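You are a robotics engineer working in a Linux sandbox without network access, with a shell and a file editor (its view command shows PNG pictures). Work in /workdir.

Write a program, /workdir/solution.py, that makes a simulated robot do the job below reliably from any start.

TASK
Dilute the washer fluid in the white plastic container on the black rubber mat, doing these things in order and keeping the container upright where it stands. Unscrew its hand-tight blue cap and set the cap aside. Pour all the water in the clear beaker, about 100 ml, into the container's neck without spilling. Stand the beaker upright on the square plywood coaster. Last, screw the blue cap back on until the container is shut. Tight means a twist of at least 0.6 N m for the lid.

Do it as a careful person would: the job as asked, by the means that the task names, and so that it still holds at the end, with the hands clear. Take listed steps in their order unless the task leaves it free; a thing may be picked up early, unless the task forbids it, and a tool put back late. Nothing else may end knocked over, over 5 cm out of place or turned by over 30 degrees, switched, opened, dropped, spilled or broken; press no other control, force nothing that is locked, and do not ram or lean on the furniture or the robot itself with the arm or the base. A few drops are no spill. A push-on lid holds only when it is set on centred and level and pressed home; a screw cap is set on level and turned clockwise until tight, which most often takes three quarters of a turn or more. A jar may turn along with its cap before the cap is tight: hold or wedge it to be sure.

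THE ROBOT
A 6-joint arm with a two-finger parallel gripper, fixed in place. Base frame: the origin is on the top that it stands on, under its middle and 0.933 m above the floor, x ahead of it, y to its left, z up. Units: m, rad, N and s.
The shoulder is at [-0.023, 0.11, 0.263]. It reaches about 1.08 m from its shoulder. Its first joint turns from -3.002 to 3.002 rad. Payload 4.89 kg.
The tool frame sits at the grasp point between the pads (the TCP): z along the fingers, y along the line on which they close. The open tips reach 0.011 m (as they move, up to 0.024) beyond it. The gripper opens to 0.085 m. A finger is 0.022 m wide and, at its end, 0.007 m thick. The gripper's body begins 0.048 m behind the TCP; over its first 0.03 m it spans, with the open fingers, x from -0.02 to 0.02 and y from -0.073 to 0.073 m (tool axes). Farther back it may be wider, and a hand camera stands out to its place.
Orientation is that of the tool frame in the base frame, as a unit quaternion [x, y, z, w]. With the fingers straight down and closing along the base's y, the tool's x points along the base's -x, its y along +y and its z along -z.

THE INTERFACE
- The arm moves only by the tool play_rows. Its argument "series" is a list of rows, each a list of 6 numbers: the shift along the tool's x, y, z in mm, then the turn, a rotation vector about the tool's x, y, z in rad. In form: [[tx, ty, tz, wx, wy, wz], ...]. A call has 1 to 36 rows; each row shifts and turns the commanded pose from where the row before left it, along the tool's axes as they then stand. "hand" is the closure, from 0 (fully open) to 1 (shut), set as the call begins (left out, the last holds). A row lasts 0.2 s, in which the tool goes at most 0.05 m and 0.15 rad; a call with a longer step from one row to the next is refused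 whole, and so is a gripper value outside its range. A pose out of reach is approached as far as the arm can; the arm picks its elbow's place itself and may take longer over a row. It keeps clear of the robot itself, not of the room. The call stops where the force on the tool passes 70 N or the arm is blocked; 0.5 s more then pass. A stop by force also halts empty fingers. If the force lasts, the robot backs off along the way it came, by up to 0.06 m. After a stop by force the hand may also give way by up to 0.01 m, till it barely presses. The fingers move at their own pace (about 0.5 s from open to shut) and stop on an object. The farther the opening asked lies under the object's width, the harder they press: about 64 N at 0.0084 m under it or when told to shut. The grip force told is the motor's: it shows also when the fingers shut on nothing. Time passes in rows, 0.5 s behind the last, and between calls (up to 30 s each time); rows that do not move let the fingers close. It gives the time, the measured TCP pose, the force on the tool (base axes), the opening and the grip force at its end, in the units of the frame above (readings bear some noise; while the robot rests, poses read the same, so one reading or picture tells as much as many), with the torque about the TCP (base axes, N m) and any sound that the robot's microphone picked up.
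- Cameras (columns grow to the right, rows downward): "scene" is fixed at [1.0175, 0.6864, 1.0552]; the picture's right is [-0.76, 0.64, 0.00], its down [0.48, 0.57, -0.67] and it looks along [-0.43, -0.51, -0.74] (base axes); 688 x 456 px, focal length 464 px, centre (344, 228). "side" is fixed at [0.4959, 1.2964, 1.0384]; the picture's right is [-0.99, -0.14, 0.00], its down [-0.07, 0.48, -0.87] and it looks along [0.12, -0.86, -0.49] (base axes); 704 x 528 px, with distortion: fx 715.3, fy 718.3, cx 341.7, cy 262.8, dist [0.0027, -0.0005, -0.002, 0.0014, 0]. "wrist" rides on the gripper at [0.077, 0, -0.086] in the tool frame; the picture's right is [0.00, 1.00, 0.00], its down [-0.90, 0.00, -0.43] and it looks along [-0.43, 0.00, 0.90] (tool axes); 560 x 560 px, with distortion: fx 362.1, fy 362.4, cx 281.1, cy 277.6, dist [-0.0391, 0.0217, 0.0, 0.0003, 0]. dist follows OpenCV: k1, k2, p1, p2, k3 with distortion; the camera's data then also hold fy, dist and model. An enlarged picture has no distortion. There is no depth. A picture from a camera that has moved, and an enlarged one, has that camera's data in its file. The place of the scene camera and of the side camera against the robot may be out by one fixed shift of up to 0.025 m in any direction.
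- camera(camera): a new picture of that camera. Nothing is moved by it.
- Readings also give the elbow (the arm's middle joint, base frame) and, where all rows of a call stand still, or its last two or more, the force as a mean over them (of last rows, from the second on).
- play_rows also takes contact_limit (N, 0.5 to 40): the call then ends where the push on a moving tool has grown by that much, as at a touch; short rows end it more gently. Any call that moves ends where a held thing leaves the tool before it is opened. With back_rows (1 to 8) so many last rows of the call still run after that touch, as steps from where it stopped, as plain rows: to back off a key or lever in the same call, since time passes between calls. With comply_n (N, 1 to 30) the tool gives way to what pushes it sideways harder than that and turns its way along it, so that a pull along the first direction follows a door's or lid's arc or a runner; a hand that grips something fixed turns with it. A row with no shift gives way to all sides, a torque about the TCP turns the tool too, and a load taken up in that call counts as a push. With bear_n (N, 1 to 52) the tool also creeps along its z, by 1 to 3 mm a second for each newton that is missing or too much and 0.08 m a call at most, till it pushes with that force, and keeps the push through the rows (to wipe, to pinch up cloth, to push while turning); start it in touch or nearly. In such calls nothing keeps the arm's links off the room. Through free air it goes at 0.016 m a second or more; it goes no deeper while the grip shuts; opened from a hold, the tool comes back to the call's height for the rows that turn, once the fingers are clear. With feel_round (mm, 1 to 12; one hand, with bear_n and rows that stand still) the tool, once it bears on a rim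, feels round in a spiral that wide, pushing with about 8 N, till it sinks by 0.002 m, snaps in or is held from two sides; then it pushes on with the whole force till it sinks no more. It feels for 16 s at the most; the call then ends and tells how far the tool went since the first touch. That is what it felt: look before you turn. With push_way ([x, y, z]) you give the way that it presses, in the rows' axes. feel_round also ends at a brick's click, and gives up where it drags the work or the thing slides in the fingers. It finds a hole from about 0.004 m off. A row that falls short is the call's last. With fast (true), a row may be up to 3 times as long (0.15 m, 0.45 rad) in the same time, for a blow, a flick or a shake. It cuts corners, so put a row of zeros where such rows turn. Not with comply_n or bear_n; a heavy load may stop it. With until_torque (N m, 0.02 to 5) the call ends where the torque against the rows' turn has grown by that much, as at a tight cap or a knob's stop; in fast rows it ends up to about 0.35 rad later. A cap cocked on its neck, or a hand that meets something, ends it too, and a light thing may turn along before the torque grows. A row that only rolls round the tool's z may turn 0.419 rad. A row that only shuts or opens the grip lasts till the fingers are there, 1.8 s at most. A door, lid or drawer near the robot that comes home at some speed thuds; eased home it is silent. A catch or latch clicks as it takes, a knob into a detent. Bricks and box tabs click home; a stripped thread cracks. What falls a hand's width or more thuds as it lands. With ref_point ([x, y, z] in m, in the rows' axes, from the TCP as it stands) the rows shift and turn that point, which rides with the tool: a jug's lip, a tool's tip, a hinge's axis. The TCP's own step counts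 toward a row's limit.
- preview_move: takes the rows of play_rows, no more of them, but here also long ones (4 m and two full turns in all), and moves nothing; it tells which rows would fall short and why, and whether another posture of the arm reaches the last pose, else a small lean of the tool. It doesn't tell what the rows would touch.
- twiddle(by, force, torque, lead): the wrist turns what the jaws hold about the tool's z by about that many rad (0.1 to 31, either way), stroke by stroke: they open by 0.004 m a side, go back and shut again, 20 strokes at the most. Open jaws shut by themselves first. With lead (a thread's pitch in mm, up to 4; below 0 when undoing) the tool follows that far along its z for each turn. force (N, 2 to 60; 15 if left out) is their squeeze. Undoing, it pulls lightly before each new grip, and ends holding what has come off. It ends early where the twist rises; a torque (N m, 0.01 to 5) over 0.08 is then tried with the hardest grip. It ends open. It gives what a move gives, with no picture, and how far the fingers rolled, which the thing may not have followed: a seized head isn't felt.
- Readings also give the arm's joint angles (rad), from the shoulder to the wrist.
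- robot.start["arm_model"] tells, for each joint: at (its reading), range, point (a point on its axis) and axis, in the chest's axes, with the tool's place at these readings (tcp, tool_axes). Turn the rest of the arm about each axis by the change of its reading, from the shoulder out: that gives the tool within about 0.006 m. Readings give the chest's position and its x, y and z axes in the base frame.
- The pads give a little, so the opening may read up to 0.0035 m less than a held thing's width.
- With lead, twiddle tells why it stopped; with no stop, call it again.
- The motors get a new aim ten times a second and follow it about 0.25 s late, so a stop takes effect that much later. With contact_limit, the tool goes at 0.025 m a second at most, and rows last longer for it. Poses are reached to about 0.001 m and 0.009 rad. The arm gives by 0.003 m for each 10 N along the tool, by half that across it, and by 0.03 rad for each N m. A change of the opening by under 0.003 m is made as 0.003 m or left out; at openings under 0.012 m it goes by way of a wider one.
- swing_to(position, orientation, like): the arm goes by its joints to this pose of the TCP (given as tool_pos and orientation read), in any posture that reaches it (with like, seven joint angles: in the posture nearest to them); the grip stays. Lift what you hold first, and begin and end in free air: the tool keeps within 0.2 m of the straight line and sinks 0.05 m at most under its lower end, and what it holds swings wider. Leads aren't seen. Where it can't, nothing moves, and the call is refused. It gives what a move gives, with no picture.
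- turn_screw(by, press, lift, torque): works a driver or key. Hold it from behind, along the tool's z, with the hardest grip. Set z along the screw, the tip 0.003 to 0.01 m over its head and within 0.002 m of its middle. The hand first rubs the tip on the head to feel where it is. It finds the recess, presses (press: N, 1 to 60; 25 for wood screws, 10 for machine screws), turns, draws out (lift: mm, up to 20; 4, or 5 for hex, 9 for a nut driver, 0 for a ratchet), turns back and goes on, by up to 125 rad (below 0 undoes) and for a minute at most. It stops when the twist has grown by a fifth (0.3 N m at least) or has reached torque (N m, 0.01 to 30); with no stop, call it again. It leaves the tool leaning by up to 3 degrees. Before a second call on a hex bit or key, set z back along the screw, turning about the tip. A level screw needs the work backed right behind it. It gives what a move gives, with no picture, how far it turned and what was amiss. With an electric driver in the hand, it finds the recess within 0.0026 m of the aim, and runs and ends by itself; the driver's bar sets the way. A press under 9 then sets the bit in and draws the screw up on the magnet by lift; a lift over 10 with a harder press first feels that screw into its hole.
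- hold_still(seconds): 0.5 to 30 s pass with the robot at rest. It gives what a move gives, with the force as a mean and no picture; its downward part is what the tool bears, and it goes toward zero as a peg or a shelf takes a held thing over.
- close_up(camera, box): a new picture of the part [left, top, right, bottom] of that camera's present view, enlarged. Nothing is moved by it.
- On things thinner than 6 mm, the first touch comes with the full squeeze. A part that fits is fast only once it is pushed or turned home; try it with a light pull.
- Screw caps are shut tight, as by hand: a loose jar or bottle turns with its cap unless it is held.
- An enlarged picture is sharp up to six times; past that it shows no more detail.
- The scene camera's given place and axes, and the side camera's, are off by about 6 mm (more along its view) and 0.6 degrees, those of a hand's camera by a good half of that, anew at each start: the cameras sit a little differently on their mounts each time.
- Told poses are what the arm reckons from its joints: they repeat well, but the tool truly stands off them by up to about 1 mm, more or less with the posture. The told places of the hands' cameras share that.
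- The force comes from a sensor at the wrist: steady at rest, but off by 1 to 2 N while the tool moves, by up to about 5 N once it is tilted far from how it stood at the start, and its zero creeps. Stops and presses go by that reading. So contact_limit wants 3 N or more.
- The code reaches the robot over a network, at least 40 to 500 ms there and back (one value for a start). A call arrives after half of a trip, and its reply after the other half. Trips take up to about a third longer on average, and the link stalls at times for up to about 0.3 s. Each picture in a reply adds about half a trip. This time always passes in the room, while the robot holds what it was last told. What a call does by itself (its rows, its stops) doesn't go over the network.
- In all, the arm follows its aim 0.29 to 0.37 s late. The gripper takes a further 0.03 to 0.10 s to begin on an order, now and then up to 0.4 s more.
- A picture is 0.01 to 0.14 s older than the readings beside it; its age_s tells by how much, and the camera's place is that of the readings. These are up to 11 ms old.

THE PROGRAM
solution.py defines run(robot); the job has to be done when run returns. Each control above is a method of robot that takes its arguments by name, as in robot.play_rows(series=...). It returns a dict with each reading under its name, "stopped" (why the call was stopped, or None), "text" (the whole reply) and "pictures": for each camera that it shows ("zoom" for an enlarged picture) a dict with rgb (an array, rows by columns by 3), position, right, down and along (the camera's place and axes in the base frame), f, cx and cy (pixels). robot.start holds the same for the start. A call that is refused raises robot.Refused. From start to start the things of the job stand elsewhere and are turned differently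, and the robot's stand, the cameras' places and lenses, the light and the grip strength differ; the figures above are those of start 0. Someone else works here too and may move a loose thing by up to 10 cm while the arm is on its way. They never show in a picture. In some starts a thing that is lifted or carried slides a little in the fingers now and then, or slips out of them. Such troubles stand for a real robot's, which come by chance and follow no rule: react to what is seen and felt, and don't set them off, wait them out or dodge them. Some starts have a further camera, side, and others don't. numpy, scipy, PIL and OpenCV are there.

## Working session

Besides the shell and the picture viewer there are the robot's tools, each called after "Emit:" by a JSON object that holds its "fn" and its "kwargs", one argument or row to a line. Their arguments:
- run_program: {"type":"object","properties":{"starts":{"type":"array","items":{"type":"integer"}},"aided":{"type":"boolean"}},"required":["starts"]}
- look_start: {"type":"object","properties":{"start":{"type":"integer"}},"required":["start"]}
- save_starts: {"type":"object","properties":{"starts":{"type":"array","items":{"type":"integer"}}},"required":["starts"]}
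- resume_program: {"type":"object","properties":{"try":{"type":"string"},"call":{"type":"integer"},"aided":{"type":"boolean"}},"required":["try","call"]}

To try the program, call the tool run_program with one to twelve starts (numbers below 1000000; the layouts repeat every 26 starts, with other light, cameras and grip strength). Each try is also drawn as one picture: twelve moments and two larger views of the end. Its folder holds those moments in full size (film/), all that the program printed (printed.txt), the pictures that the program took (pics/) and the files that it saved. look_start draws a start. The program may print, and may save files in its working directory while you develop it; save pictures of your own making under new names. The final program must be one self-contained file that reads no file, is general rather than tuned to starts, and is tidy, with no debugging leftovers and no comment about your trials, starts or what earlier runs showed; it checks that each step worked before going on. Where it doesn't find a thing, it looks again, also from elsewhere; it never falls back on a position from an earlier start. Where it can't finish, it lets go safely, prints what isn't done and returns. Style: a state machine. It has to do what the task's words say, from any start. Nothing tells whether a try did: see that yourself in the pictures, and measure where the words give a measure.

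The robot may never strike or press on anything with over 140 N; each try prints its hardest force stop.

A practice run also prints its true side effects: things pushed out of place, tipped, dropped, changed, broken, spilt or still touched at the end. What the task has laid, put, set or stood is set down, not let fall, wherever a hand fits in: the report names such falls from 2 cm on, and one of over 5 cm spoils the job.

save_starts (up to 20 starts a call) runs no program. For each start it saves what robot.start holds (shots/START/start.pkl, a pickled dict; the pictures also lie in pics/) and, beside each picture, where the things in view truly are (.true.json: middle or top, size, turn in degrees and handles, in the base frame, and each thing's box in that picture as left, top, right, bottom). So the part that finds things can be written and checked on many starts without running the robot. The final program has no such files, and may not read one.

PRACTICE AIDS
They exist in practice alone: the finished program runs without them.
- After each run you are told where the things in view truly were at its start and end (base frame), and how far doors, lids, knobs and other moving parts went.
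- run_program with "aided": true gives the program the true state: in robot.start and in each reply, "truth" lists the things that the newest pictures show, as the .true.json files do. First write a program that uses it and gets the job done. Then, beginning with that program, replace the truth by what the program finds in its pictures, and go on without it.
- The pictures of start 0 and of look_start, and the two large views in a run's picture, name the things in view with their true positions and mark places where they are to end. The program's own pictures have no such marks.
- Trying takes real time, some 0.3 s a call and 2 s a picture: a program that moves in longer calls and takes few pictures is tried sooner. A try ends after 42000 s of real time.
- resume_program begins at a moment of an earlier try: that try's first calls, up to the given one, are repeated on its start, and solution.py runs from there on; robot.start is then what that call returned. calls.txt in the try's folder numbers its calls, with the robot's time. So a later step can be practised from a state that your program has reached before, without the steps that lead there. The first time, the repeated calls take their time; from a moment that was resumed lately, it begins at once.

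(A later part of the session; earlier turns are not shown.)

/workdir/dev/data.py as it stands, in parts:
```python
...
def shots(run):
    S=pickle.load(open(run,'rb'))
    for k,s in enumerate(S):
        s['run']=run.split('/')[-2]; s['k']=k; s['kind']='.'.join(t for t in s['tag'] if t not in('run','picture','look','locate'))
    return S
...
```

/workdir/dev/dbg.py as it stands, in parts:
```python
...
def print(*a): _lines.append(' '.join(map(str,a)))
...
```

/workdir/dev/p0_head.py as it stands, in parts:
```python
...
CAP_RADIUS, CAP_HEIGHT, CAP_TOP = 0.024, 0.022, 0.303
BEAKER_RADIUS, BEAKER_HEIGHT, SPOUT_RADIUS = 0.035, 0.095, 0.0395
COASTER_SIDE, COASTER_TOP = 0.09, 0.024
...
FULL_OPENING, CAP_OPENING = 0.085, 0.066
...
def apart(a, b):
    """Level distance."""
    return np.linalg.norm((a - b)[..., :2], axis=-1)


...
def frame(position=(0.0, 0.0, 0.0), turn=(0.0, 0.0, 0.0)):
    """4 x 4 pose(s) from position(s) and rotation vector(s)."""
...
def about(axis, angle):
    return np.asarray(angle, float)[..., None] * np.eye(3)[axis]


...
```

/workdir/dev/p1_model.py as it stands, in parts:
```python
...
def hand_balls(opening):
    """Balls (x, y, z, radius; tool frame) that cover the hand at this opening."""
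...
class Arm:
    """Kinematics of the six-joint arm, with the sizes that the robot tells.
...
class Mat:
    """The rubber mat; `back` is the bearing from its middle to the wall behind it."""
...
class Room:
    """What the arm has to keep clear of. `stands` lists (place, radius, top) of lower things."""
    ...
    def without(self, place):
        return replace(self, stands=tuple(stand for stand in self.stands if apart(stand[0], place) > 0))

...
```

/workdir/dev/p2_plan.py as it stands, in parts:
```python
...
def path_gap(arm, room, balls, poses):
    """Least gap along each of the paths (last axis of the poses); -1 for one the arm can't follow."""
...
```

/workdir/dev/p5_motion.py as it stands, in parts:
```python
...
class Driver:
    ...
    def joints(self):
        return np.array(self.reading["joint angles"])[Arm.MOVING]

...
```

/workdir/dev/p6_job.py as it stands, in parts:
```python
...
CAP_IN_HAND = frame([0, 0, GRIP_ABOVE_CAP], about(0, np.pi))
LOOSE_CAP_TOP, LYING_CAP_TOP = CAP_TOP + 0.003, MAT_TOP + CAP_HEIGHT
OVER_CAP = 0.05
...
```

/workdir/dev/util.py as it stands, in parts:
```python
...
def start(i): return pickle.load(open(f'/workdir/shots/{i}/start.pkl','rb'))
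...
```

```bash
cd /workdir/dev; cat p7_states.py; cat dbg.py; cat mk.sh
```

```text
class State(Enum):
    SURVEY = auto()
    CALIBRATE = auto()
    FIND_THINGS = auto()
    UNSCREW = auto()
    SET_CAP_ASIDE = auto()
    TAKE_BEAKER = auto()
    POUR = auto()
    STAND_BEAKER = auto()
    CHECK_BEAKER = auto()
    FETCH_CAP = auto()
    SET_CAP_ON = auto()
    SCREW_DOWN = auto()
    TIGHTEN = auto()
    RECOVER = auto()
    PARK_BEAKER = auto()
    FIND_CAP = auto()
    GIVE_UP = auto()
    DONE = auto()


class Job(Bench):
    """The state machine. Each state is a method that gives the next state or raises Trouble."""
    MOST_VISITS = 10

    def __init__(self, robot):
        super().__init__(robot)
        self.views = []                     # of the whole mat, once the camera's mount is known
        self.taken_from = None              # where the held beaker stood
        self.screwed = None                 # how far the cap was turned since it was set on the neck
        self.cap_on_jug = True
        self.loosened = self.poured = self.stood = self.shut = False

    def run(self):
        state, visits = State.SURVEY, Counter()
        while state is not State.DONE:
            visits[state] += 1
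            if visits[state] > self.MOST_VISITS or self.driver.knocks > 1:
                state = State.GIVE_UP
            try:
                state = getattr(self, state.name.lower())()
            except (Trouble, self.robot.Refused) as trouble:
                print(f"{state.name}: {trouble}")
                state = State.DONE if state is State.GIVE_UP else State.RECOVER
        steps = (("loosening the cap", self.loosened), ("pouring the water in", self.poured),
                 ("standing the beaker on the coaster", self.stood), ("screwing the cap tight", self.shut))
        left = [step for step, done in steps if not done]
        print(f"Not done: {', '.join(left)}." if left else "The job is done.")

    def next_step(self):
        """The state that goes on from what is done, for an empty hand."""
        if self.cap_on_jug:
            if self.screwed is None:
                return State.UNSCREW
            return State.DONE if self.shut else State.SCREW_DOWN
        if self.stood:
            return State.FETCH_CAP
        return State.CHECK_BEAKER if self.poured else State.TAKE_BEAKER

    # Getting to know the bench

    def survey(self):
        """Find the mat and the cap from afar; turn the hand's camera to other sides till they show."""
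        pictures = self.robot.start["pictures"]
        views = [View(pictures["wrist"], self.first_pose, self.hulls), View(pictures["scene"])]
        for turn in (0.0, 1.3, -2.6, 1.3):
            if turn:
                self.driver.roll(turn, 0.08, contact_limit=4)
                views += [self.picture(), View(self.robot.camera(camera="scene")["pictures"]["scene"])]
            mat = find_mat(views)
            spots = [spot for view in views for spot in blue_spots(view, CAP_TOP - 0.008)
                     if mat is not None and mat.inset(spot) > 0]
            if spots:
                self.mat, self.jug = mat, max(spots, key=lambda spot: np.sum(apart(np.array(spots), spot) < 0.06))
                return State.CALIBRATE
        raise Trouble("the mat with the container is not to be found")

    def calibrate(self):
        """See the cap from many sides, which tells both its place and how the camera really sits."""
        self.jug = self.locate("cap", self.finder(CAP, CAP_TOP), at_height(self.jug, CAP_TOP), 0.3, 70)[0][:3, 3]
        wide = self.overview()
        self.mat, self.wall_doubt = find_mat(wide, self.mat) or self.mat, 0.012
        views = []
        for ray in unit(np.array([[-0.5, -0.5, 1.0], [0.5, -0.5, 1.0]])):
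            views.append(self.look(self.jug, 0.33, 65, views, ray[None]))
        stroke = turning_range(self.arm, self.room, self.jug + OVER_CAP * UP)
        for pose in () if stroke is None else stroke[[0, len(stroke) // 2, -1]]:
            self.go_to_first([pose])
            views.append(self.picture())
        fit = fit_mount(views + wide, self.jug)
        if fit is None:
            raise Trouble("the views of the cap do not agree")
        self.mount_error, self.jug = fit
        self.views = [view.correct(self.mount_error) for view in wide]
        self.mat, self.wall_doubt = find_mat(self.views, self.mat) or self.mat, -0.005
        return State.FIND_THINGS

    def find_things(self):
        found = self.beaker_in(self.views), COASTER.find(self.views, self.room, COASTER_TOP)
        beaker, coaster = (None if pose is None else pose[:3, 3] for pose in found)
        self.beaker = self.locate("beaker", self.beaker_in, beaker, 0.26, 65, BEAKER_HEIGHT / 2)[0][:3, 3]
        self.coaster = self.locate("coaster", self.finder(COASTER, COASTER_TOP), coaster, 0.3, 75)[0][:3, 3]
        return State.UNSCREW

    # The steps of the job

    def unscrew(self):
        driver = self.driver
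        span = self.reach_cap_on_jug(CAP_TOP, -1)
        for _ in range(int(MOST_THREAD / span) + 1):
            self.grip_cap()
            turned = 0.0 if self.loosened else driver.twist(-0.55, 0.025, bear_n=HOLD_DOWN)
            if abs(driver.torque[2]) > 0.6:
                raise Trouble("the cap does not loosen")
            self.loosened, halted = True, False
            while turned > 0.1 - span and not halted:
                step = driver.twist(max(-0.8, -span - turned), 0.08, bear_n=2, until_torque=0.5)
                turned, halted = turned + step, driver.reading["stopped"] or step > -0.05
            if self.cap_comes_off():
                self.holds_cap, self.cap_on_jug, self.screwed = True, False, None
                return State.SET_CAP_ASIDE
            driver.grip(CAP_OPENING)
            driver.roll(-turned)
        raise Trouble("the cap does not come off")

    def set_cap_aside(self):
        self.rise_clear()
        for spot in self.free_spots():
            with suppress(NoWay):
                pose = self.go_over(self.cap_poses(at_height(spot, LYING_CAP_TOP), self.room))
                break
        else:
            raise NoWay("there is no place for the cap")
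        self.check_grip(CAP_WIDTH)
        self.touch_down(pose, CAP_WIDTH)
        self.cap = at_height(spot, LYING_CAP_TOP)
        self.let_go_of_cap()
        self.driver.grip(FULL_OPENING)
        if CAP.find([self.picture()], self.room, LYING_CAP_TOP) is None:
            return State.FIND_CAP
        return self.next_step()

    def take_beaker(self):
        driver = self.driver
        self.locate_beaker()
        foot, room = self.beaker, self.room
        grasps = beaker_grasps(self.arm, room.without(foot), foot, self.spout, self.coaster, not self.poured)
        for hold, yaw in itertools.islice(grasps, 12):
            with suppress(NoWay):
                self.go_to_first([hold.upright(foot, yaw) @ frame([0, 0, -BACK_OFF])])
                break
        else:
            raise NoWay("the beaker is out of reach")
        found = self.beaker_in([self.picture()])
        if not self.still_there(found, foot):
            self.beaker = foot if found is None else found[:3, 3]
            return State.TAKE_BEAKER
        driver.line(hold.upright(foot, yaw), speed=0.01, contact_limit=5)
        driver.grip(0.0)
        self.check_grip(BEAKER_WIDTH)
        self.hold = self.grasp = hold
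        self.taken_from, self.beaker = foot, None
        driver.line(shifted(driver.aim, LIFT * UP), speed=0.01)
        self.check_hold()
        return State.STAND_BEAKER if self.poured else State.POUR

    def pour(self):
        self.locate_jug(self.finder(NECK, NECK_TOP))
        self.check_hold()
        plans = (plan_pour(self.arm, self.room, self.hold, side, self.driver.aim)
                 for _, side in pouring_sides(self.hold.spout))
        plan = next(filter(None, plans), None)
        if plan is None:
            raise NoWay("the beaker can't be poured as it is held")
        pour, azimuth, route = plan
        self.travel(route)
        self.driver.tare()
        # The wrist weighs the water only roughly; a beaker tipped past level twice is empty all the same.
        for _ in range(2):
            self.tip(pour, azimuth)
            if self.driver.force[2] > LEAST_WATER:
                break
        self.poured = True
        return State.STAND_BEAKER

    def stand_beaker(self):
        self.locate_coaster()
        self.see_hold()
        above = self.carry_over(self.coaster)
        found = COASTER.find([self.picture()], self.room, COASTER_TOP)
        if not self.still_there(found, self.coaster):
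            return State.STAND_BEAKER
        self.see_hold()
        self.put_beaker(above, COASTER_TOP)
        return State.CHECK_BEAKER

    def check_beaker(self):
        found, view = self.locate("beaker", self.beaker_in, self.beaker, 0.26, 65, BEAKER_HEIGHT / 2)
        self.beaker, coaster = found[:3, 3], COASTER.find([view], self.room, COASTER_TOP)
        if coaster is not None:
            self.coaster = settled(self.coaster, coaster[:3, 3], 0.015)
        self.stood = apart(self.beaker, self.coaster) < 0.015
        return State.FETCH_CAP if self.stood else State.TAKE_BEAKER

    def fetch_cap(self):
        self.locate_cap()
        self.reach_cap(self.cap_poses(self.cap, self.room.without(self.cap)), 0.0)
        self.grip_cap()
        self.holds_cap, self.cap = True, None
        self.driver.line(shifted(self.driver.aim, OVER_CAP * UP), speed=0.01)
        self.check_grip(CAP_WIDTH)
        return State.SET_CAP_ON

    def set_cap_on(self):
        driver = self.driver
        self.locate_jug(self.finder(NECK, NECK_TOP))
        seat = self.go_over(self.cap_poses(at_height(self.jug, LOOSE_CAP_TOP), self.room.without_jug))
        self.check_grip(CAP_WIDTH)
        slide = cap_slide(self.picture(hand_hulls(driver.width)), CAP_IN_HAND)
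        if slide is None:
            raise Trouble("the cap does not sit level in the fingers")
        seat = seat @ frame(-slide * (np.abs(slide) > 0.003))
        if self.touch_down(seat, CAP_WIDTH) > 0.007:
            driver.steps([[0] * 6] * 3, bear_n=10, feel_round=5)
        if driver.pose[2, 3] - seat[2, 3] > 0.007 or not driver.grips(CAP_WIDTH):
            raise Trouble("the cap does not go onto the neck")
        self.cap_on_jug, self.screwed = True, 0.0
        self.let_go_of_cap()
        return State.SCREW_DOWN

    def screw_down(self):
        """Turn the cap, stroke by stroke, till it is snug."""
        driver = self.driver
        span, snug = self.reach_cap_on_jug(LOOSE_CAP_TOP, 0), False
        while not snug and self.screwed < MOST_THREAD:
            self.grip_cap()
            turned = 0.0
            while turned < span - 0.1 and not snug:
                step = driver.twist(min(0.8, span - turned), 0.06, bear_n=8, until_torque=0.3)
                turned, self.screwed = turned + step, self.screwed + step
                snug = driver.reading["stopped"] or driver.torque[2] > 0.2 or step < 0.05
            driver.twist(0.0, 0.02, bear_n=2)
            driver.grip(CAP_OPENING)
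            driver.roll(-turned)
        if not snug or self.screwed < LEAST_THREAD:
            self.screwed = None
            raise Trouble("the cap does not run true on its thread")
        return State.TIGHTEN

    def tighten(self):
        driver = self.driver
        self.grip_cap()
        for _ in range(12):
            driver.twist(0.06, 0.02, bear_n=HOLD_DOWN)
            if driver.torque[2] > TIGHT_TORQUE:
                break
        self.shut = driver.torque[2] > 0.8 * TIGHT_TORQUE
        driver.twist(0.0, 0.02, bear_n=2)
        if not self.shut:
            raise Trouble("the cap does not get tight")
        self.let_go_of_cap()
        self.get_clear()
        return State.DONE

    # After a step that went wrong

    def take_stock(self):
        """Note a thing that has left the fingers: it will be looked for under the hand first."""
        driver = self.driver
        driver.rest(1.0)
        if self.hold is not None and not driver.grips(BEAKER_WIDTH):
            self.beaker, self.hold = at_height((driver.pose @ self.hold.beaker)[:3, 3], MAT_TOP), None
        if self.holds_cap and not driver.grips(CAP_WIDTH):
            self.cap, self.holds_cap = at_height(driver.pose[:3, 3], LYING_CAP_TOP), False

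    def recover(self):
        self.take_stock()
        if self.hold is not None:
            return State.PARK_BEAKER
        if self.holds_cap:
            return State.SET_CAP_ASIDE
        if self.mat is None:
            return State.SURVEY
        self.get_clear()
        if self.coaster is None:
            return State.FIND_THINGS if self.views else State.CALIBRATE
        return State.FIND_CAP

    def park_beaker(self):
        """Stand the beaker down, to take it anew: straight back if it has only just been lifted."""
        above = self.driver.aim @ self.hold.beaker
        if apart(above[:3, 3], self.taken_from) < 0.03 and above[2, 3] < self.taken_from[2] + 1.5 * LIFT:
            self.put_beaker(above, self.taken_from[2])
            return self.next_step()
        self.rise_clear()
        for spot in self.free_spots()[:30]:
            with suppress(NoWay):
                self.put_beaker(self.carry_over(spot), MAT_TOP)
                return self.next_step()
        raise NoWay("there is no place for the beaker")

    def find_cap(self):
        """See whether the cap is on the neck, and else where it lies."""
        def top_of_jug(views):
            cap = CAP.find(views, self.room, CAP_TOP)
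            self.cap_on_jug = cap is not None
            return cap if self.cap_on_jug else NECK.find(views, self.room, NECK_TOP)

        self.locate_jug(top_of_jug)
        if self.cap_on_jug:
            self.cap = None
        else:
            self.screwed = None
            self.locate_cap()
        return self.next_step()

    def give_up(self):
        self.take_stock()
        if self.hold is not None:
            self.park_beaker()
        elif self.holds_cap:
            self.set_cap_aside()
        elif self.mat is not None:
            self.get_clear()
        return State.DONE


def run(robot):
    Job(robot).run()


# ---- development only
np.set_printoptions(precision=4, suppress=True, linewidth=170)
import pickle, time, traceback, builtins, functools
_lines=[]
DBG=None
SPY=None
def print(*a): _lines.append(' '.join(map(str,a)))
def _plain(v): return dict(v.__dict__) if hasattr(v,'__dataclass_fields__') else v
class Spy:
    def __init__(s, robot):
        s.job=None; s.log=[]; s.r=robot; s.Refused=robot.Refused; s.start=robot.start; s.truth={}; s.n=0; s.last=robot.start; s.shots=[]; s.take(robot.start,'start',{})
        if 'arm_model' not in s.start: s.start=dict(s.start,arm_model=ARM_MODEL)
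    def take(s,o,name,k):
        for t in o.get('truth') or []:
            old=s.truth.get(t['name'])
            if old and np.linalg.norm(np.subtract(old['centre'],t['centre']))>0.003 and abs(old['centre'][2]-t['centre'][2])<0.002 and t['centre'][2]<0.2: print('    MOVED',t['name'],old['centre'],'->',t['centre'],old.get('yaw'),t.get('yaw'))
            if old and t['name'].startswith('washer') and old['yaw']!=t['yaw']: print('    JUG TURNED',old['yaw'],t['yaw'])
            s.truth[t['name']]=t
        if 'tool_pos' in o:
            s.last=o; s.log.append((s.n,name,o['tool_pos'],o['orientation'],o['width'],o['clock'],dict(s.truth),[t['name'] for t in o.get('truth') or []]))
            extra=[l for l in o['text'].split('\n') if l.split(':')[0] not in ('clock','tool_pos','orientation','ft_force','wrist_torque','width','grip_force','joint angles','elbow','chest position','chest axes',"joints allow a turn about the tool's z of",'truth')]
            if not(name=='hold_still' and k['seconds']<1): print('  #%d %s%s t=%.0f'%(s.n,name,{a:(round(b,3) if isinstance(b,float) else b) for a,b in k.items() if a not in('series','like','position','orientation')} or '',o['clock']),o['tool_pos'],'F',o['ft_force'],'M',o['wrist_torque'],'w',o['width'],'g',o['grip_force'],' | '.join(extra)[:260])
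        for c,p in o.get('pictures',{}).items():
            job=s.job and dict({a:_plain(getattr(s.job,a)) for a in ('mat','jug','beaker','coaster','cap','hold','grasp','mount_error')},held_cap=CAP_IN_HAND if s.job.holds_cap else None)
            s.shots.append(dict(n=s.n,camera=c,pic={a:b for a,b in p.items() if a!='rgb'},png=cv2.imencode('.png',p['rgb'])[1],reading={a:s.last[a] for a in ('tool_pos','orientation','width','clock')},truth=dict(s.truth),seen=[t['name'] for t in o.get('truth') or []],tag=[f.name for f in traceback.extract_stack() if f.filename==traceback.extract_stack()[-1].filename and f.name!='wrapped'][1:-2],job=job))
    def save(s):
        pickle.dump(s.shots,open('shots.pkl','wb')); pickle.dump(s.log,open('log.pkl','wb')); open('log.txt','w').write('\n'.join(_lines)+'\n')
        builtins.print('\n'.join(l[:150] for l in _lines if (': ' in l[:16] and not l.startswith(' ')) or 'MOVED' in l or 'Error' in l or 'done' in l)[-700:])
    def __getattr__(s,name):
        f=getattr(s.r,name)
        def call(**k):
            s.n+=1; o=f(**k); s.take(o,name,k); return o
        return call
def _after(f,say):
    @functools.wraps(f)
    def wrapped(*a,**k):
        t=time.process_time(); o=f(*a,**k); print('    @',say(o,*a),'%.1fs'%(time.process_time()-t)); return o
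    return wrapped
def _err(p,name):
    t=SPY.truth.get(name)
    if p is None: return 'None'
    if t is None: return str(p[:3,3])
    return 'err %s yaw %.0f'%((1000*(p[:2,3]-t['centre'][:2])).round(1),np.degrees(wrap(np.arctan2(p[1,0],p[0,0])-np.radians(t['yaw']+180))))
Solid.find=_after(Solid.find,lambda o,s,v,r,z:'%s n=%d %.2f %s'%('CAP' if s is CAP else 'NECK' if s is NECK else 'COASTER',len(v),DBG,_err(o,'lid' if s is CAP else 'washer fluid container' if s is NECK else 'blank coaster')))
find_beaker=_after(find_beaker,lambda o,v,*a:'BEAKER n=%d %.2f %s'%(len(v),DBG,_err(o,'water beaker')))
def _ih(o,v,h):
    t=SPY.truth.get('water beaker')
    return 'INHAND %.2f x %s'%(DBG[0],(1000*DBG[1]).round(1))+('' if o is None or t is None else ' err %s tilt %.0f/%s'%((1000*((np.linalg.inv(v.tool@o.beaker)@np.append(t['centre'],1))[:3]-[0,0,.0475])).round(1),np.degrees(np.arccos((v.tool@o.beaker)[2,2])),t['tilt']))
beaker_in_hand=_after(beaker_in_hand,_ih)
def _cs(o,v,h):
    t=SPY.truth.get('lid')
    return 'CAPSLIDE %.2f %s'%(DBG,None if o is None else (1000*o).round(1))+('' if t is None else ' true %s'%(1000*((np.linalg.inv(v.tool)@np.append(t['centre'],1))[:3]-[0,0,0.014])).round(1))
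cap_slide=_after(cap_slide,_cs)
fit_mount=_after(fit_mount,lambda o,v,t:'MOUNT %s %s'%(DBG,o and ((1000*o[0]).round(1),_err(frame(o[1]),'washer fluid container'))))
find_mat=_after(find_mat,lambda o,*a:'MAT %s'%(o,))
plan_pour=_after(plan_pour,lambda o,arm,room,hold,side,start:'PLAN pitch %.0f spout %.0f side %.0f %s'%(np.degrees(np.arcsin(-hold.beaker[2,2])),np.degrees(hold.spout),np.degrees(side),o and 'fall %.3f az %.0f'%(o[0].fall,np.degrees(o[1]))))
Bench.touch_down=_after(Bench.touch_down,lambda o,*a:'TOUCH %.1f'%(1000*o))
Bench.tip=_after(Bench.tip,lambda o,s,*a:'WEIGHT %s'%s.driver.force)
Job.screw_down=_after(Job.screw_down,lambda o,s:'SCREWED %.2f'%s.screwed)
def _named(f,n):
    def wrapped(s):
        print(n); return f(s)
    return wrapped
for _s in State:
    if _s is not State.DONE: setattr(Job,_s.name.lower(),_named(getattr(Job,_s.name.lower()),_s.name))
def run(robot):
    global SPY
    SPY=Spy(robot); job=Job(SPY); SPY.job=job
    try: job.run()
    except Exception: print(traceback.format_exc())
    SPY.save()
ARM_MODEL={'at': [0.64717, -0.31852, 0.0, 1.48493, 1.16693, 1.57045, 0.64717], 'range': [[-2.96706, 2.96706], [-1.65806, 1.95477], [0.0, 0.0], [0.03491, 2.86234], [-1.15192, 4.76475], [-2.96706, 2.96706], [-3.05433, 3.05433]], 'point': [[0.06, 0.0, 0.0], [-0.0232, 0.1101, 0.0], [-0.0232, 0.1101, 0.0], [-0.0504, -0.0747, 0.4037], [0.2371, 0.1427, 0.5579], [0.1606, 0.244, 0.5579], [0.2403, 0.3043, 0.4579]], 'axis': [[0.0, 0.0, 1.0], [-0.603, 0.7977, 0.0], [0.0, 0.0, 0.0], [-0.603, 0.7977, 0.0], [0.603, -0.7977, 0.0], [-0.7977, -0.603, -0.0004], [0.0001, 0.0005, -1.0]], 'slides': [False, False, False, False, False, False, False], 'tcp': [0.2404, 0.3044, 0.3159], 'tool_axes': [[-1.0, 0.0, -0.0001], [0.0, 1.0, 0.0005], [0.0001, 0.0005, -1.0]]}
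#!/bin/bash
# no argument: the final file; with extras: a development build
cd /workdir/dev
if [ $# = 0 ]; then cat p[0-9]_*.py | grep -v "global DBG" > ../solution.py; else cat p[0-9]_*.py "$@" > ../solution.py; fi
```

```bash
cd /workdir/dev; cat p3_view.py p4_find.py
```

```text
# -------------------------------------------------------------------------------------- vision

def hand_hulls(opening):
    """Corners (tool frame) of convex pieces that cover what the wrist camera sees of the hand."""
    half = opening / 2
    tip = 0.011 + 0.26 * (FULL_OPENING - opening)

    def box(depth, ys, zs):
        return list(itertools.product((-depth, depth), ys, zs))

    hulls = [box(0.03, (-0.036, 0.036), (-0.07, -0.061))]
    for side in (1, -1):
        hulls.append(box(0.011, (side * half, side * (half + 0.008)), (tip - 0.038, tip)))
        hulls.append(box(0.018, (side * (half + 0.003), side * (half + 0.03)), (tip - 0.052, tip - 0.04))
                     + box(0.02, (side * 0.025, side * 0.075), (-0.064,)))
    return [np.array(hull) for hull in hulls]


class View:
    """One picture with its camera.

    For the wrist camera, `tool` is the tool's pose and `hulls` are the convex pieces (corners in
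    the tool frame) that hide the room: the hand and what it holds.
    """

    def __init__(self, picture, tool=None, hulls=()):
        self.rgb = np.ascontiguousarray(picture["rgb"][..., :3])
        self.told = np.eye(4)
        self.told[:3] = np.column_stack([picture[k] for k in ("right", "down", "along", "position")])
        self.told[:3, :3] = Rotation.from_matrix(self.told[:3, :3]).as_matrix()
        self.pose = self.told
        self.focal = np.array([picture["f"], picture.get("fy", picture["f"])])
        self.centre = np.array([picture["cx"], picture["cy"]]) - 0.5
        self.dist = np.array(picture.get("dist", np.zeros(5)), float)
        self.tool, self.hulls = tool, hulls
        self.cache = {}

    def correct(self, error):
        """Apply the error of the camera's mount: a shift and a turn in its own axes."""
        self.pose = self.told @ frame(error[:3], error[3:])
        self.cache.pop("usable", None)
        return self

    @property
    def position(self):
        return self.pose[:3, 3]

    def project(self, points):
        """Pixels of the points; far outside the picture for those behind or beside the camera."""
        local = (points - self.position) @ self.pose[:3, :3]
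        depth = np.maximum(local[..., 2], 1e-3)
        x, y = np.clip(local[..., 0] / depth, -3, 3), np.clip(local[..., 1] / depth, -3, 3)
        k1, k2, p1, p2, _ = self.dist
        r2 = np.minimum(x * x + y * y, 1.5)
        scale = 1 + r2 * (k1 + k2 * r2)
        bent = np.stack([x * scale + 2 * p1 * x * y + p2 * (r2 + 2 * x * x),
                         y * scale + p1 * (r2 + 2 * y * y) + 2 * p2 * x * y], axis=-1)
        return np.where(local[..., 2:] > 1e-3, bent * self.focal + self.centre, -1e4)

    def rays(self, pixels):
        """Unit vectors, in the camera's axes, along which these pixels look."""
        flat = ((np.asarray(pixels, float) - self.centre) / self.focal).reshape(-1, 1, 2)
        flat = cv2.undistortPoints(flat, np.eye(3), self.dist)[:, 0]
        return unit(np.column_stack([flat, np.ones(len(flat))]))

    def clear_rays(self):
        """Rays through the parts of the picture that lie farthest from the hand and the border."""
        space = cv2.distanceTransform(self.usable.astype(np.uint8), cv2.DIST_L2, 3)[::20, ::20]
        rows, columns = np.nonzero(space > 0.85 * space.max())
        return self.rays(20 * np.column_stack([columns, rows]))[::len(rows) // 8 + 1]

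    def on_plane(self, pixel, z):
        """The point at height z that this pixel shows, and whether it lies before the camera."""
        ray = self.pose[:3, :3] @ self.rays(pixel)[0]
        reach = (z - self.position[2]) / ray[2]
        return self.position + reach * ray, reach > 0

    def scale_at(self, point):
        """Pixels per metre at the point."""
        return self.focal[0] / max((point - self.position) @ self.pose[:3, 2], 0.02)

    def cached(self, key, make):
        if key not in self.cache:
            self.cache[key] = make()
        return self.cache[key]

    @property
    def usable(self):
        """1 where the picture shows the room, 0 on the hand and at the border."""
        def make():
            mask = np.zeros(self.rgb.shape[:2], np.uint8)
            mask[2:-2, 2:-2] = 1
            for hull in self.hulls:
                corners = self.project(carry_points(self.tool, hull)).astype(np.int32)
                cv2.fillConvexPoly(mask, cv2.convexHull(corners), 0)
            return cv2.erode(mask, np.ones((7, 7), np.uint8)).astype(np.float32)
        return self.cached("usable", make)

    @property
    def kinds(self):
        """Three layers that tell how much each pixel looks dark, wooden and pale."""
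        def make():
            smooth = cv2.GaussianBlur(self.rgb.astype(np.float32), (0, 0), 1.0)
            level = smooth.max(axis=2)
            warmth = (smooth[..., 0] - smooth[..., 2]) / (level + 10)
            wooden = np.clip((warmth - 0.2) / 0.1, 0, 1) * np.clip((level - 50) / 30, 0, 1)
            bright = np.clip((level - 85) / 30, 0, 1)
            return np.dstack([(1 - wooden) * (1 - bright), wooden, (1 - wooden) * bright])
        return self.cached("kinds", make) * self.usable[..., None]

    @property
    def blueness(self):
        """Above 0 where the picture is as blue as the cap."""
        def make():
            red, green, blue = np.moveaxis(cv2.GaussianBlur(self.rgb.astype(np.float32), (0, 0), 0.8), -1, 0)
            return np.minimum((blue - red) / (blue + 20) - 0.3, (blue - green) / (blue + 20) - 0.17)
        return self.cached("blueness", make)


def sample(image, pixels):
    """The image's values at the pixels, 0 outside it."""
    flat = pixels.reshape(-1, 2).astype(np.float32)
    padded = np.vstack([flat, np.zeros((-len(flat) % 1024, 2), np.float32)]).reshape(-1, 1024, 2)
    values = cv2.remap(image, padded, None, cv2.INTER_LINEAR)
    return values.reshape((-1,) + image.shape[2:])[:len(flat)].reshape(pixels.shape[:-1] + image.shape[2:])


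def floor_grid(xs, ys, z):
    x, y = np.meshgrid(xs, ys, indexing="ij")
    return np.stack([x, y, np.full_like(x, z)], axis=-1)


def mat_pattern(step):
    """Points round the mat's edge (x toward the wall) and their weights for dark, wooden, pale."""
    reach_x, reach_y = round((MAT_WIDTH / 2 + 0.08) / step), round((MAT_LENGTH / 2 + 0.08) / step)
    points = floor_grid(np.arange(-reach_x, reach_x + 1) * step, np.arange(-reach_y, reach_y + 1) * step, MAT_TOP)
    inset = Mat(np.zeros(3), 0.0).inset(points)
    weights = np.zeros(points.shape, np.float32)
    weights[inset > 0] = (0.2, -0.5, 0.0)
    weights[(inset > 0) & (inset < 0.08)] = (1.0, -1.0, -0.3)
    weights[inset < 0] = (-1.0, 1.0, -0.3)
    weights[points[..., 0] > MAT_WIDTH / 2] = (-0.5, 0.5, 0.0)
    weights[points[..., 0] > MAT_WIDTH / 2 + 0.025] = (-1.0, -1.0, 1.0)
    return points, weights


def find_mat(views, guess=None):
    """The dark rectangle with wood on three sides and the wall behind it, or None."""
    layers = [view.kinds for view in views]

    def seen(points):
        return sum(sample(layer, view.project(points)) for view, layer in zip(views, layers))

    if guess is None:
        step, best = 0.02, -np.inf
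        span = np.arange(-80, 81) * step
        plan, weights = seen(floor_grid(span, span, MAT_TOP)), mat_pattern(step)[1]
        for back in np.radians(np.arange(0, 360, 3)):
            grid = carry_points(frame(turn=about(2, back)), floor_grid(span, span, 0.0))
            turned = sample(plan, grid[..., 1::-1] / step + 80)
            score = sum(cv2.filter2D(turned[..., k], -1, weights[..., k]) for k in range(3))
            score[np.linalg.norm(grid, axis=-1) > 1.3] = -np.inf
            if score.max() > best:
                best, guess = score.max(), Mat(grid.reshape(-1, 3)[score.argmax()], back)

    points, weights = mat_pattern(0.008)

    def placed(x):
        return seen(carry_points(frame([x[0], x[1], 0.0], about(2, x[2])), points))

    start = np.array([guess.middle[0], guess.middle[1], guess.back])
    fit = optimize.minimize(lambda x: -np.sum(placed(x) * weights), start, method="Nelder-Mead", options={
        "initial_simplex": start + np.vstack([np.zeros(3), np.diag([0.02, 0.02, 0.04])]), "xatol": 5e-4, "fatol": 1})
    kinds = placed(fit.x)
    agreement = -fit.fun / max(np.sum(kinds.sum(axis=-1) * weights.max(axis=-1)), 1.0)
    front, back = (kinds[side * points[..., 0] > MAT_WIDTH / 2 + 0.025].sum() for side in (-1, 1))
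    if agreement < 0.5 or max(front, back) < 100:
        return None
    return Mat(at_height(fit.x, MAT_TOP), fit.x[2])


def blue_spots(view, z):
    """Places at height z of the blue patches that have about the size and shape of the cap."""
    count, _, stats, middles = cv2.connectedComponentsWithStats(
        ((view.blueness > 0) & (view.usable > 0)).astype(np.uint8))
    spots = []
    for (_, _, width, height, area), middle in zip(stats[1:count], middles[1:count]):
        place, ahead = view.on_plane(middle, z)
        size = area / (np.pi * (CAP_RADIUS * view.scale_at(place)) ** 2)
        if ahead and 0.45 < size < 2.0 and area > 0.55 * width * height and max(width, height) < 2.2 * min(width, height):
            spots.append(place)
    return spots


def climb(score, starts, steps):
    """The best parameters near any of the starts, by a pattern search, and their score."""
    moves = np.array(list(itertools.product(*[(0, -step, step) if step else (0,) for step in steps])))
    for scale in (1, 1, 1, 0.5, 0.5, 0.25, 0.25):
        tries = starts[:, None] + scale * moves
        scores = score(tries.reshape(-1, len(steps))).reshape(len(starts), -1)
        starts = tries[np.arange(len(starts)), scores.argmax(axis=1)]
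    return starts[scores.max(axis=1).argmax()], scores.max()


def leaders(score, grid, count):
    return grid[np.argsort(-score(grid))[:count]]


def standing(x, z):
    """Upright poses at height z from rows of (x, y, yaw)."""
    return frame(np.column_stack([x[:, :2], np.full(len(x), z)]), about(2, x[:, 2]))


def eyes(view, poses):
    """The camera's place in the frame of each pose."""
    return np.einsum("nij,ni->nj", poses[:, :3, :3], view.position - poses[:, :3, 3])[:, None]


def evidence(views, room, poses, middle, match, chance):
    """For each pose, how far the views that show it match it better than by chance, summed."""
    total, middles = np.zeros(len(poses)), poses[:, :3, 3] + middle * UP
    for view in views:
        shown = np.flatnonzero(np.all(np.abs(view.project(middles) - view.centre) < 1.1 * view.centre, axis=1))
        shown = shown[~room.hides(middles[shown], view.position)]
        if len(shown):
            total[shown] += np.maximum(match(view, poses[shown]) - chance, 0.0)
    return total


@dataclass(frozen=True)
class Solid:
    """A flat-topped thing that is known by its outline; its frame sits in the middle of its top.

    `shade` makes the layer, from red, green and blue, in which it is brighter than its ground.
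    """
    edge: np.ndarray
    normals: np.ndarray
    height: float
    shade: Callable
    yaws: tuple = (0.0,)
    far_weight: float = 1.0

    def match(self, view, poses, blur):
        """How clearly the picture shows the outline at each pose, from 0 to 1; blur is in m."""
        scale = view.scale_at(np.median(poses[:, :3, 3], axis=0))
        pixels = max(round(2 * blur * scale) / 2, 1.0)
        layer = view.cached((self.shade, pixels), lambda: cv2.GaussianBlur(
            self.shade(*np.moveaxis(view.rgb.astype(np.float32), -1, 0)), (0, 0), 0.8 * pixels))
        near = dot(eyes(view, poses) - self.edge, self.normals) > 0
        edge = self.edge - self.height * near[..., None] * UP
        inside, outside = (view.project(carry_points(poses, edge + out * self.normals * pixels / scale))
                           for out in (-1.3, 1.3))
        weights = np.where(near, 1.0, self.far_weight)
        shown = weights * sample(view.usable, inside) * sample(view.usable, outside)
        fall = np.tanh(sample(layer, inside) - sample(layer, outside))
        return dot(shown, fall) / np.maximum(shown.sum(axis=1), 0.7 * weights.sum(axis=1))

    def find(self, views, room, z):
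        """Pose of the top of the thing, which is at this height over the mat; or None."""
        def score(blur):
            return lambda x: evidence(views, room, standing(x, z), 0.0, partial(self.match, blur=blur), 0.2)

        grid = np.array([(x, y, yaw) for x, y, _ in room.mat.grid(0.007, 0.0) for yaw in self.yaws])
        turn = self.yaws[-1] / 10
        rough, _ = climb(score(0.002), leaders(score(0.004), grid, 20), [0.002, 0.002, turn])
        fine, best = climb(score(0.0006), rough[None], [0.0006, 0.0006, turn / 3])
        global DBG; DBG=best+0.2
        return standing(fine[None], z)[0] if best > 0.28 else None


def rounded_square(side, rounding):
    """Points on the edge of a square with rounded corners, and the normals there."""
    rays = circle(1.0, 0.0, 40)
    square = side / 2 * rays / np.abs(rays).max(axis=1, keepdims=True)
    core = np.clip(square, rounding - side / 2, side / 2 - rounding)
    return core + rounding * unit(square - core), unit(square - core)


ROUND = circle(1.0, 0.0, 32)
CAP = Solid((CAP_RADIUS - 0.0003) * ROUND - 0.001 * UP, ROUND, CAP_HEIGHT - 0.001,
            lambda red, green, blue: 5 * (blue - np.maximum(red, 0.8 * green)) / (blue + 50))
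NECK = Solid(0.0204 * ROUND - 0.0125 * UP, ROUND, 0.0,
             lambda red, green, blue: -3 * np.log(red + green + blue + 30), far_weight=0.3)
COASTER = Solid(*rounded_square(COASTER_SIDE, 0.012), 0.0,
                lambda red, green, blue: 3 * np.log(np.maximum(red - 0.8 * blue, 0) + 10),
                yaws=tuple(np.radians(np.arange(0, 90, 15))))


def cap_slide(view, held):
    """How far the cap has slid along the pads (tool frame) from its pose `held`, or None."""
    def score(blur):
        return lambda x: CAP.match(view, view.tool @ frame(x) @ held, blur) - np.abs(x) @ [35, 0, 8]

    grid = np.mgrid[-0.012:0.0121:0.002, 0:1, -0.014:0.0141:0.002].reshape(3, -1).T
    rough, _ = climb(score(0.001), leaders(score(0.002), grid, 5), [0.001, 0.0, 0.001])
    fine, best = climb(score(0.0004), rough[None], [0.0004, 0.0, 0.0004])
    global DBG; DBG=best
    return fine if best > 0.2 else None


def fit_mount(views, top):
    """The error of the wrist camera's mount and the place of the cap's top, from views of the cap.

    Gives None if too few of the views show the cap, or if they disagree.
    """
    sightings = []
    for view in views:
        def score(blur):
            return lambda x: CAP.match(view, frame(x), blur)

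        grid = top + np.mgrid[-0.024:0.0241:0.004, -0.024:0.0241:0.004, 0:1].reshape(3, -1).T
        along = view.pose[:3, :3]
        rough, _ = climb(score(0.0015), leaders(score(0.003), grid, 3), [0.002, 0.002, 0.003])
        shift, best = climb(lambda x: score(0.0005)(rough + x @ along.T), np.zeros((1, 3)), [0.0005, 0.0005, 0.002])
        place = rough + along @ shift - CAP_HEIGHT / 4 * UP
        if best > 0.5 and sample(view.usable, view.project(place + 1.2 * CAP_RADIUS * ROUND)).mean() > 0.8:
            sightings.append((view.told, (place - view.position) @ along))

    def misfits(x):
        rows = []
        for told, seen in sightings:
            camera = told @ frame(x[:3], x[3:6])
            expected = (np.array([x[6], x[7], CAP_TOP - CAP_HEIGHT / 4]) - camera[:3, 3]) @ camera[:3, :3]
            distance = np.linalg.norm(expected)
            rows += [*(unit(seen) * distance - expected) / (0.0004 + 0.001 * distance),
                     (np.linalg.norm(seen) - distance) / (0.06 * distance)]
        return np.array(rows)

    if len(sightings) < 4:
        return None
    fit = optimize.least_squares(lambda x: np.concatenate([misfits(x), x[:3] / 0.004, x[3:6] / 0.006]),
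                                 np.append(np.zeros(6), top[:2]), loss="soft_l1", x_scale=0.001)
    global DBG; DBG=len(sightings),np.abs(misfits(fit.x)).max(),np.abs(misfits(fit.x)).mean()
    return (fit.x[:6], at_height(fit.x[6:], CAP_TOP)) if np.abs(misfits(fit.x)).mean() < 1.5 else None
```

```bash
cd /workdir/dev; cat p4_glass.py; ls; cat load.py util.py
```

```text
def line_layers(view, blur):
    """Layers that tell, by direction, how clearly an edge and a thin dark line run through each pixel."""
    def make():
        level = np.log(view.rgb.astype(np.float32) + 10)
        dy, dx = np.gradient(cv2.GaussianBlur(level, (0, 0), 0.9), axis=(0, 1))
        xx, xy, yy = (cv2.GaussianBlur(dot(a, b), (0, 0), 0.8) for a, b in ((dx, dx), (dx, dy), (dy, dy)))
        edge = np.dstack([xx - yy, 2 * xy]) / (xx + yy + 4 * np.percentile(xx + yy, 30) + 1e-6)[..., None]
        grey = cv2.GaussianBlur(level.mean(axis=2), (0, 0), 1.2)
        xx, xy, yy = (cv2.Sobel(grey, -1, 2 - k, k) for k in range(3))
        line = np.dstack([xx - yy, 2 * xy, xx + yy])
        size = np.linalg.norm(line, axis=2, keepdims=True)
        line /= size + 3 * np.percentile(size, 30) + 1e-6
        return np.dstack([edge, line[..., :2] * np.clip(2 * line[..., 2:], 0, 1)]) * view.usable[..., None]
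    return view.cached(("lines", blur), lambda: cv2.GaussianBlur(view.cached("lines", make), (0, 0), blur))


def along_curves(view, curves, blur):
    """For each piece of these polylines, how well an edge and a dark line of the picture follow it."""
    pixels = view.project(curves)
    x, y = np.moveaxis(unit(np.diff(pixels, axis=-2)), -1, 0)
    values = sample(line_layers(view, blur), (pixels[..., 1:, :] + pixels[..., :-1, :]) / 2)
    return values[..., ::2] * (y * y - x * x)[..., None] - values[..., 1::2] * (2 * x * y)[..., None]


def beaker_lines(view, poses, blur, spout=None, pieces=32):
    """How well the picture follows the foot, the sides and the rim of a beaker at each pose.

    The rim is given by quarters, the two near ones first, as an edge and as a dark line.
    """
    radius, rounding = BEAKER_RADIUS - 0.001, 0.0047
    eye = eyes(view, poses)
    facing = np.arctan2(eye[..., 1], eye[..., 0])
    half = np.arccos(radius / np.maximum(np.linalg.norm(eye[..., :2], axis=-1), radius))
    outward = heading(facing + half * np.linspace(-1, 1, 15))
    core = (radius - rounding) * outward + rounding * UP
    sight = eye - core
    foot = core + rounding * unit(np.abs(sight[..., 2:]) * outward
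                                  - np.maximum(dot(sight, outward) - rounding, 0)[..., None] * UP)
    left, right = (foot[:, [end]] + np.linspace(0.1, 1, 10)[:, None] * (0.085 * UP - 0.0013 * outward[:, [end]])
                   for end in (0, -1))
    body = along_curves(view, carry_points(poses, np.hstack([left[:, ::-1], foot, right])), blur)[..., 0]
    share = np.linspace(0, 2, pieces // 2 + 1)
    bearings = facing + np.hstack([half * (share - 1), half + (np.pi - half) * share[1:]])
    bulge = 0.0 if spout is None else 0.0038 * np.clip(1 - np.abs(wrap(bearings - spout))[..., None] / 0.53, 0, 1) ** 1.8
    rim = (radius + 0.0003 + bulge) * heading(bearings) + BEAKER_HEIGHT * UP
    quarters = along_curves(view, carry_points(poses, rim), blur).reshape(len(poses), 4, -1, 2).mean(axis=2)
    return body[:, 10:-10].mean(axis=1), (body[:, :10] + body[:, -10:]).mean(axis=1) / 2, quarters


def find_beaker(views, room, coaster):
    """Pose of the foot of the beaker, x toward the spout, on the mat or on the coaster; or None."""
    def feet(x):
        on_coaster = coaster is not None and apart(x, coaster) < COASTER_SIDE / 2
        return standing(x, np.where(on_coaster, COASTER_TOP, MAT_TOP))

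    def score(blur, **shape):
        def match(view, poses):
            foot, sides, rim = beaker_lines(view, poses, blur, **shape)
            weaker_half = np.sort(rim[..., 0], axis=1)[:, :2].mean(axis=1)
            return 0.15 * foot + 0.15 * sides + 0.5 * rim[..., 1].mean(axis=1) + 0.2 * weaker_half
        return lambda x: evidence(views, room, feet(x), BEAKER_HEIGHT / 2, match, 0.2)

    place, best = climb(score(1.3), leaders(score(1.6), room.mat.grid(0.004, 0.06) * [1, 1, 0], 40), [0.0015, 0.0015, 0.0])
    turns = place + about(2, np.radians(np.arange(0, 360, 10)))
    fine, _ = climb(score(0.8, spout=0.0, pieces=96), turns, [0.0004, 0.0004, 0.05])
    global DBG; DBG=best+0.2
    return feet(fine[None])[0] if best > 0.13 else None


def beaker_in_hand(view, hold):
    """The hold as the picture shows it, or None. The beaker can slide along the pads and pivot on them."""
    def poses(x):
        """Rows of x: shift of the foot, and how far the rim is shifted ahead."""
        return hold.beaker @ frame(x[:, :3], about(1, (x[:, 3] - x[:, 0]) / BEAKER_HEIGHT))

    def score(blur):
        def match(x):
            beakers = view.tool @ poses(x)
            foot, sides, rim = beaker_lines(view, beakers, blur, hold.spout)
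            near, far = rim.sum(axis=2).reshape(-1, 2, 2).mean(axis=2).T
            # The far half of the rim counts only as far as it stands apart from the near half.
            opening = np.clip((eyes(view, beakers)[:, 0, 2] - BEAKER_HEIGHT) / 0.01, 0, 1)
            slide = np.sqrt(((x[:, 3] - x[:, 0]) / 0.02) ** 2 + (x[:, 3] / 0.015) ** 2 + (x[:, 2] / 0.04) ** 2 + 0.05)
            return (foot + 1.7 * sides + near + opening * far) / 4.7 - 0.15 * slide
        return match

    grid = np.mgrid[-0.03:0.0301:0.003, 0:1, -0.044:0.0081:0.0013, -0.016:0.0161:0.004].reshape(4, -1).T
    rough, _ = climb(score(2.0), leaders(score(2.5), grid, 30), [0.0015, 0.0, 0.0007, 0.002])
    fine, best = climb(score(1.4), rough[None], [0.001, 0.0005, 0.0005, 0.001])
    global DBG; DBG=best,fine
    return replace(hold, beaker=poses(fine[None])[0]) if best > 0.3 else None
cal.pkl
data.py
dbg.py
load.py
mats.pkl
mk.sh
mont.py
old
p0_head.py
p1_model.py
p2_plan.py
p3_view.py
p4_find.py
p4_glass.py
p5_motion.py
p6_job.py
p7_states.py
stub.py
t_all.py
t_all2.py
t_bk.py
t_bk2.py
t_bk3.py
t_cal.py
t_cal2.py
t_ci.py
t_co.py
t_co2.py
t_fil.py
t_ih.py
t_ih2.py
t_ih3.py
t_ih4.py
t_ih5.py
t_ih6.py
t_mat.py
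t_neck.py
t_neck2.py
t_rim.py
t_shape.py
t_survey.py
util.py
x1.py
from util import *
import time
for _f in sorted(glob.glob('/workdir/dev/p[0-9]_*.py')): exec(compile(open(_f).read(),_f,'exec'))
def toolpose(s): return frame(s['tool_pos'],Rotation.from_quat(s['orientation']).as_rotvec())
def startviews(s): return {c:(View(p,toolpose(s),hand_hulls(s['width'])) if c=='wrist' else View(p)) for c,p in s['pictures'].items()}
import numpy as np,cv2,pickle,json,glob,os
np.set_printoptions(precision=4, suppress=True, linewidth=160)
def loadpic(f):
    d=json.load(open(f.replace('.png','.json'))); d={k:(np.array(v) if isinstance(v,list) else v) for k,v in d.items()}
    d['rgb']=cv2.imread(f)[...,::-1].copy(); return d
def start(i): return pickle.load(open(f'/workdir/shots/{i}/start.pkl','rb'))
def truth(i):
    T={}
    for f in glob.glob(f'/workdir/shots/{i}/pics/*.true.json'):
        for t in json.load(open(f))['things']: T[t['name']]=t
    return T
def proj(p,P):
    d=np.asarray(P,float)-p['position']; z=d@p['along']; x=d@p['right']/z; y=d@p['down']/z
    k=p.get('dist',np.zeros(5)); r=x*x+y*y; s=1+k[0]*r+k[1]*r*r
    return np.stack([p['f']*(x*s+2*k[2]*x*y+k[3]*(r+2*x*x))+p['cx'],p.get('fy',p['f'])*(y*s+k[2]*(r+2*y*y)+2*k[3]*x*y)+p['cy']],-1)
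def ortho(p,x0,x1,y0,y1,z,res):
    X,Y=np.meshgrid(np.arange(x0,x1,res),np.arange(y1,y0,-res)); uv=proj(p,np.stack([X,Y,X*0+z],-1)).astype(np.float32)
    return cv2.remap(p['rgb'],uv[...,0],uv[...,1],cv2.INTER_CUBIC)[...,::-1].copy()
```

```bash
cd /workdir/dev; cat > x2.py <<'E'
from load import *
S=pickle.load(open('/workdir/runs/024_start22/shots.pkl','rb'))
s=[x for x in S if x['tag'][:1]==['fetch_cap'] or 'fetch_cap' in x['tag']][0]
print(s['n'],s['tag'],s['job'])
st=start(22); arm=Arm(st)
j=s['job']; mat=Mat(**j['mat'])
stands=[(j['beaker'],SPOUT_RADIUS,COASTER_TOP+BEAKER_HEIGHT),(j['coaster'],COASTER_SIDE/np.sqrt(2),COASTER_TOP),(j['cap'],CAP_RADIUS,LYING_CAP_TOP)]
room=Room(mat,j['jug'],tuple(stands),-0.005)
top=j['cap']
poses = frame(top, about(2, np.radians(np.arange(0, 360, 15)))) @ np.linalg.inv(CAP_IN_HAND)
ways = frame(about(2, np.array([0.0, OVER_CAP]))) @ poses[:, None]
print(arm.shoulder, apart(top,arm.shoulder))
print(arm.joints(poses))
print(path_gap(arm, replace(room.without(top), floor=-1.0), hand_balls(FULL_OPENING), ways))
print(path_gap(arm, replace(room.without(top), floor=-1.0,stands=()), hand_balls(FULL_OPENING), ways))
print(path_gap(arm, replace(room.without(top).without_jug, floor=-1.0), hand_balls(FULL_OPENING), ways))
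E
python x2.py
```

```text
132 ['run', 'fetch_cap', 'locate_cap', 'locate', 'look', 'picture'] {'mat': {'middle': array([ 0.5232, -0.675 ,  0.016 ]), 'back': np.float64(4.720540376981004)}, 'jug': array([ 0.2436, -0.7134,  0.303 ]), 'beaker': array([ 0.5809, -0.6873,  0.024 ]), 'coaster': array([ 0.582 , -0.6856,  0.024 ]), 'cap': array([ 0.807 , -0.5326,  0.038 ]), 'hold': None, 'grasp': {'beaker': array([[-0.9397, -0.    , -0.342 ,  0.0205],
       [-0.    ,  1.    , -0.    ,  0.    ],
       [ 0.342 , -0.    , -0.9397,  0.0592],
       [ 0.    ,  0.    ,  0.    ,  1.    ]]), 'spout': np.float64(0.04007111131319041)}, 'mount_error': array([-0.0012,  0.0009, -0.0008,  0.0042,  0.0028,  0.0011]), 'held_cap': None}
[ 0.0601 -0.0002  0.2631] 0.9172968507564198
[[-0.7658  1.4006  0.3033  1.7039  1.5708  2.3757]
 [-0.7658  1.4006  0.3033  1.7039  1.5708  2.1139]
 [-0.7658  1.4006  0.3033  1.7039  1.5708  1.8521]
 [-0.7658  1.4006  0.3033  1.7039  1.5708  1.5903]
 [-0.7658  1.4006  0.3033  1.7039  1.5708  1.3286]
 [-0.7658  1.4006  0.3033  1.7039  1.5708  1.0668]
 [-0.7658  1.4006  0.3033  1.7039  1.5708  0.805 ]
 [-0.7658  1.4006  0.3033  1.7039  1.5708  0.5432]
 [-0.7658  1.4006  0.3033  1.7039  1.5708  0.2814]
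 [-0.7658  1.4006  0.3033  1.7039  1.5708  0.0196]
 [-0.7658  1.4006  0.3033  1.7039  1.5708 -0.2422]
 [-0.7658  1.4006  0.3033  1.7039  1.5708 -0.504 ]
 [-0.7658  1.4006  0.3033  1.7039  1.5708 -0.7658]
 [-0.7658  1.4006  0.3033  1.7039  1.5708 -1.0276]
 [-0.7658  1.4006  0.3033  1.7039  1.5708 -1.2894]
 [-0.7658  1.4006  0.3033  1.7039  1.5708 -1.5512]
 [-0.7658  1.4006  0.3033  1.7039  1.5708 -1.813 ]
 [-0.7658  1.4006  0.3033  1.7039  1.5708 -2.0748]
 [-0.7658  1.4006  0.3033  1.7039  1.5708 -2.3366]
 [-0.7658  1.4006  0.3033  1.7039  1.5708 -2.5984]
 [-0.7658  1.4006  0.3033  1.7039  1.5708 -2.8602]
 [    nan     nan     nan     nan     nan     nan]
 [-0.7658  1.4006  0.3033  1.7039  1.5708  2.8993]
 [-0.7658  1.4006  0.3033  1.7039  1.5708  2.6375]]
[ 0.0651  0.0651  0.0651  0.0651  0.0651  0.0651  0.0651  0.0651  0.0651  0.0651  0.0651  0.0651  0.0651  0.0651  0.0651  0.0651  0.0651  0.0651  0.0651
  0.0651  0.0651 -1.      0.0651  0.0651]
[ 0.0651  0.0651  0.0651  0.0651  0.0651  0.0651  0.0651  0.0651  0.0651  0.0651  0.0651  0.0651  0.0651  0.0651  0.0651  0.0651  0.0651  0.0651  0.0651
  0.0651  0.0651 -1.      0.0651  0.0651]
[ 0.0651  0.0651  0.0651  0.0651  0.0651  0.0651  0.0651  0.0651  0.0651  0.0651  0.0651  0.0651  0.0651  0.0651  0.0651  0.0651  0.0651  0.0651  0.0651
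  0.0651  0.0651 -1.      0.0651  0.0651]
```

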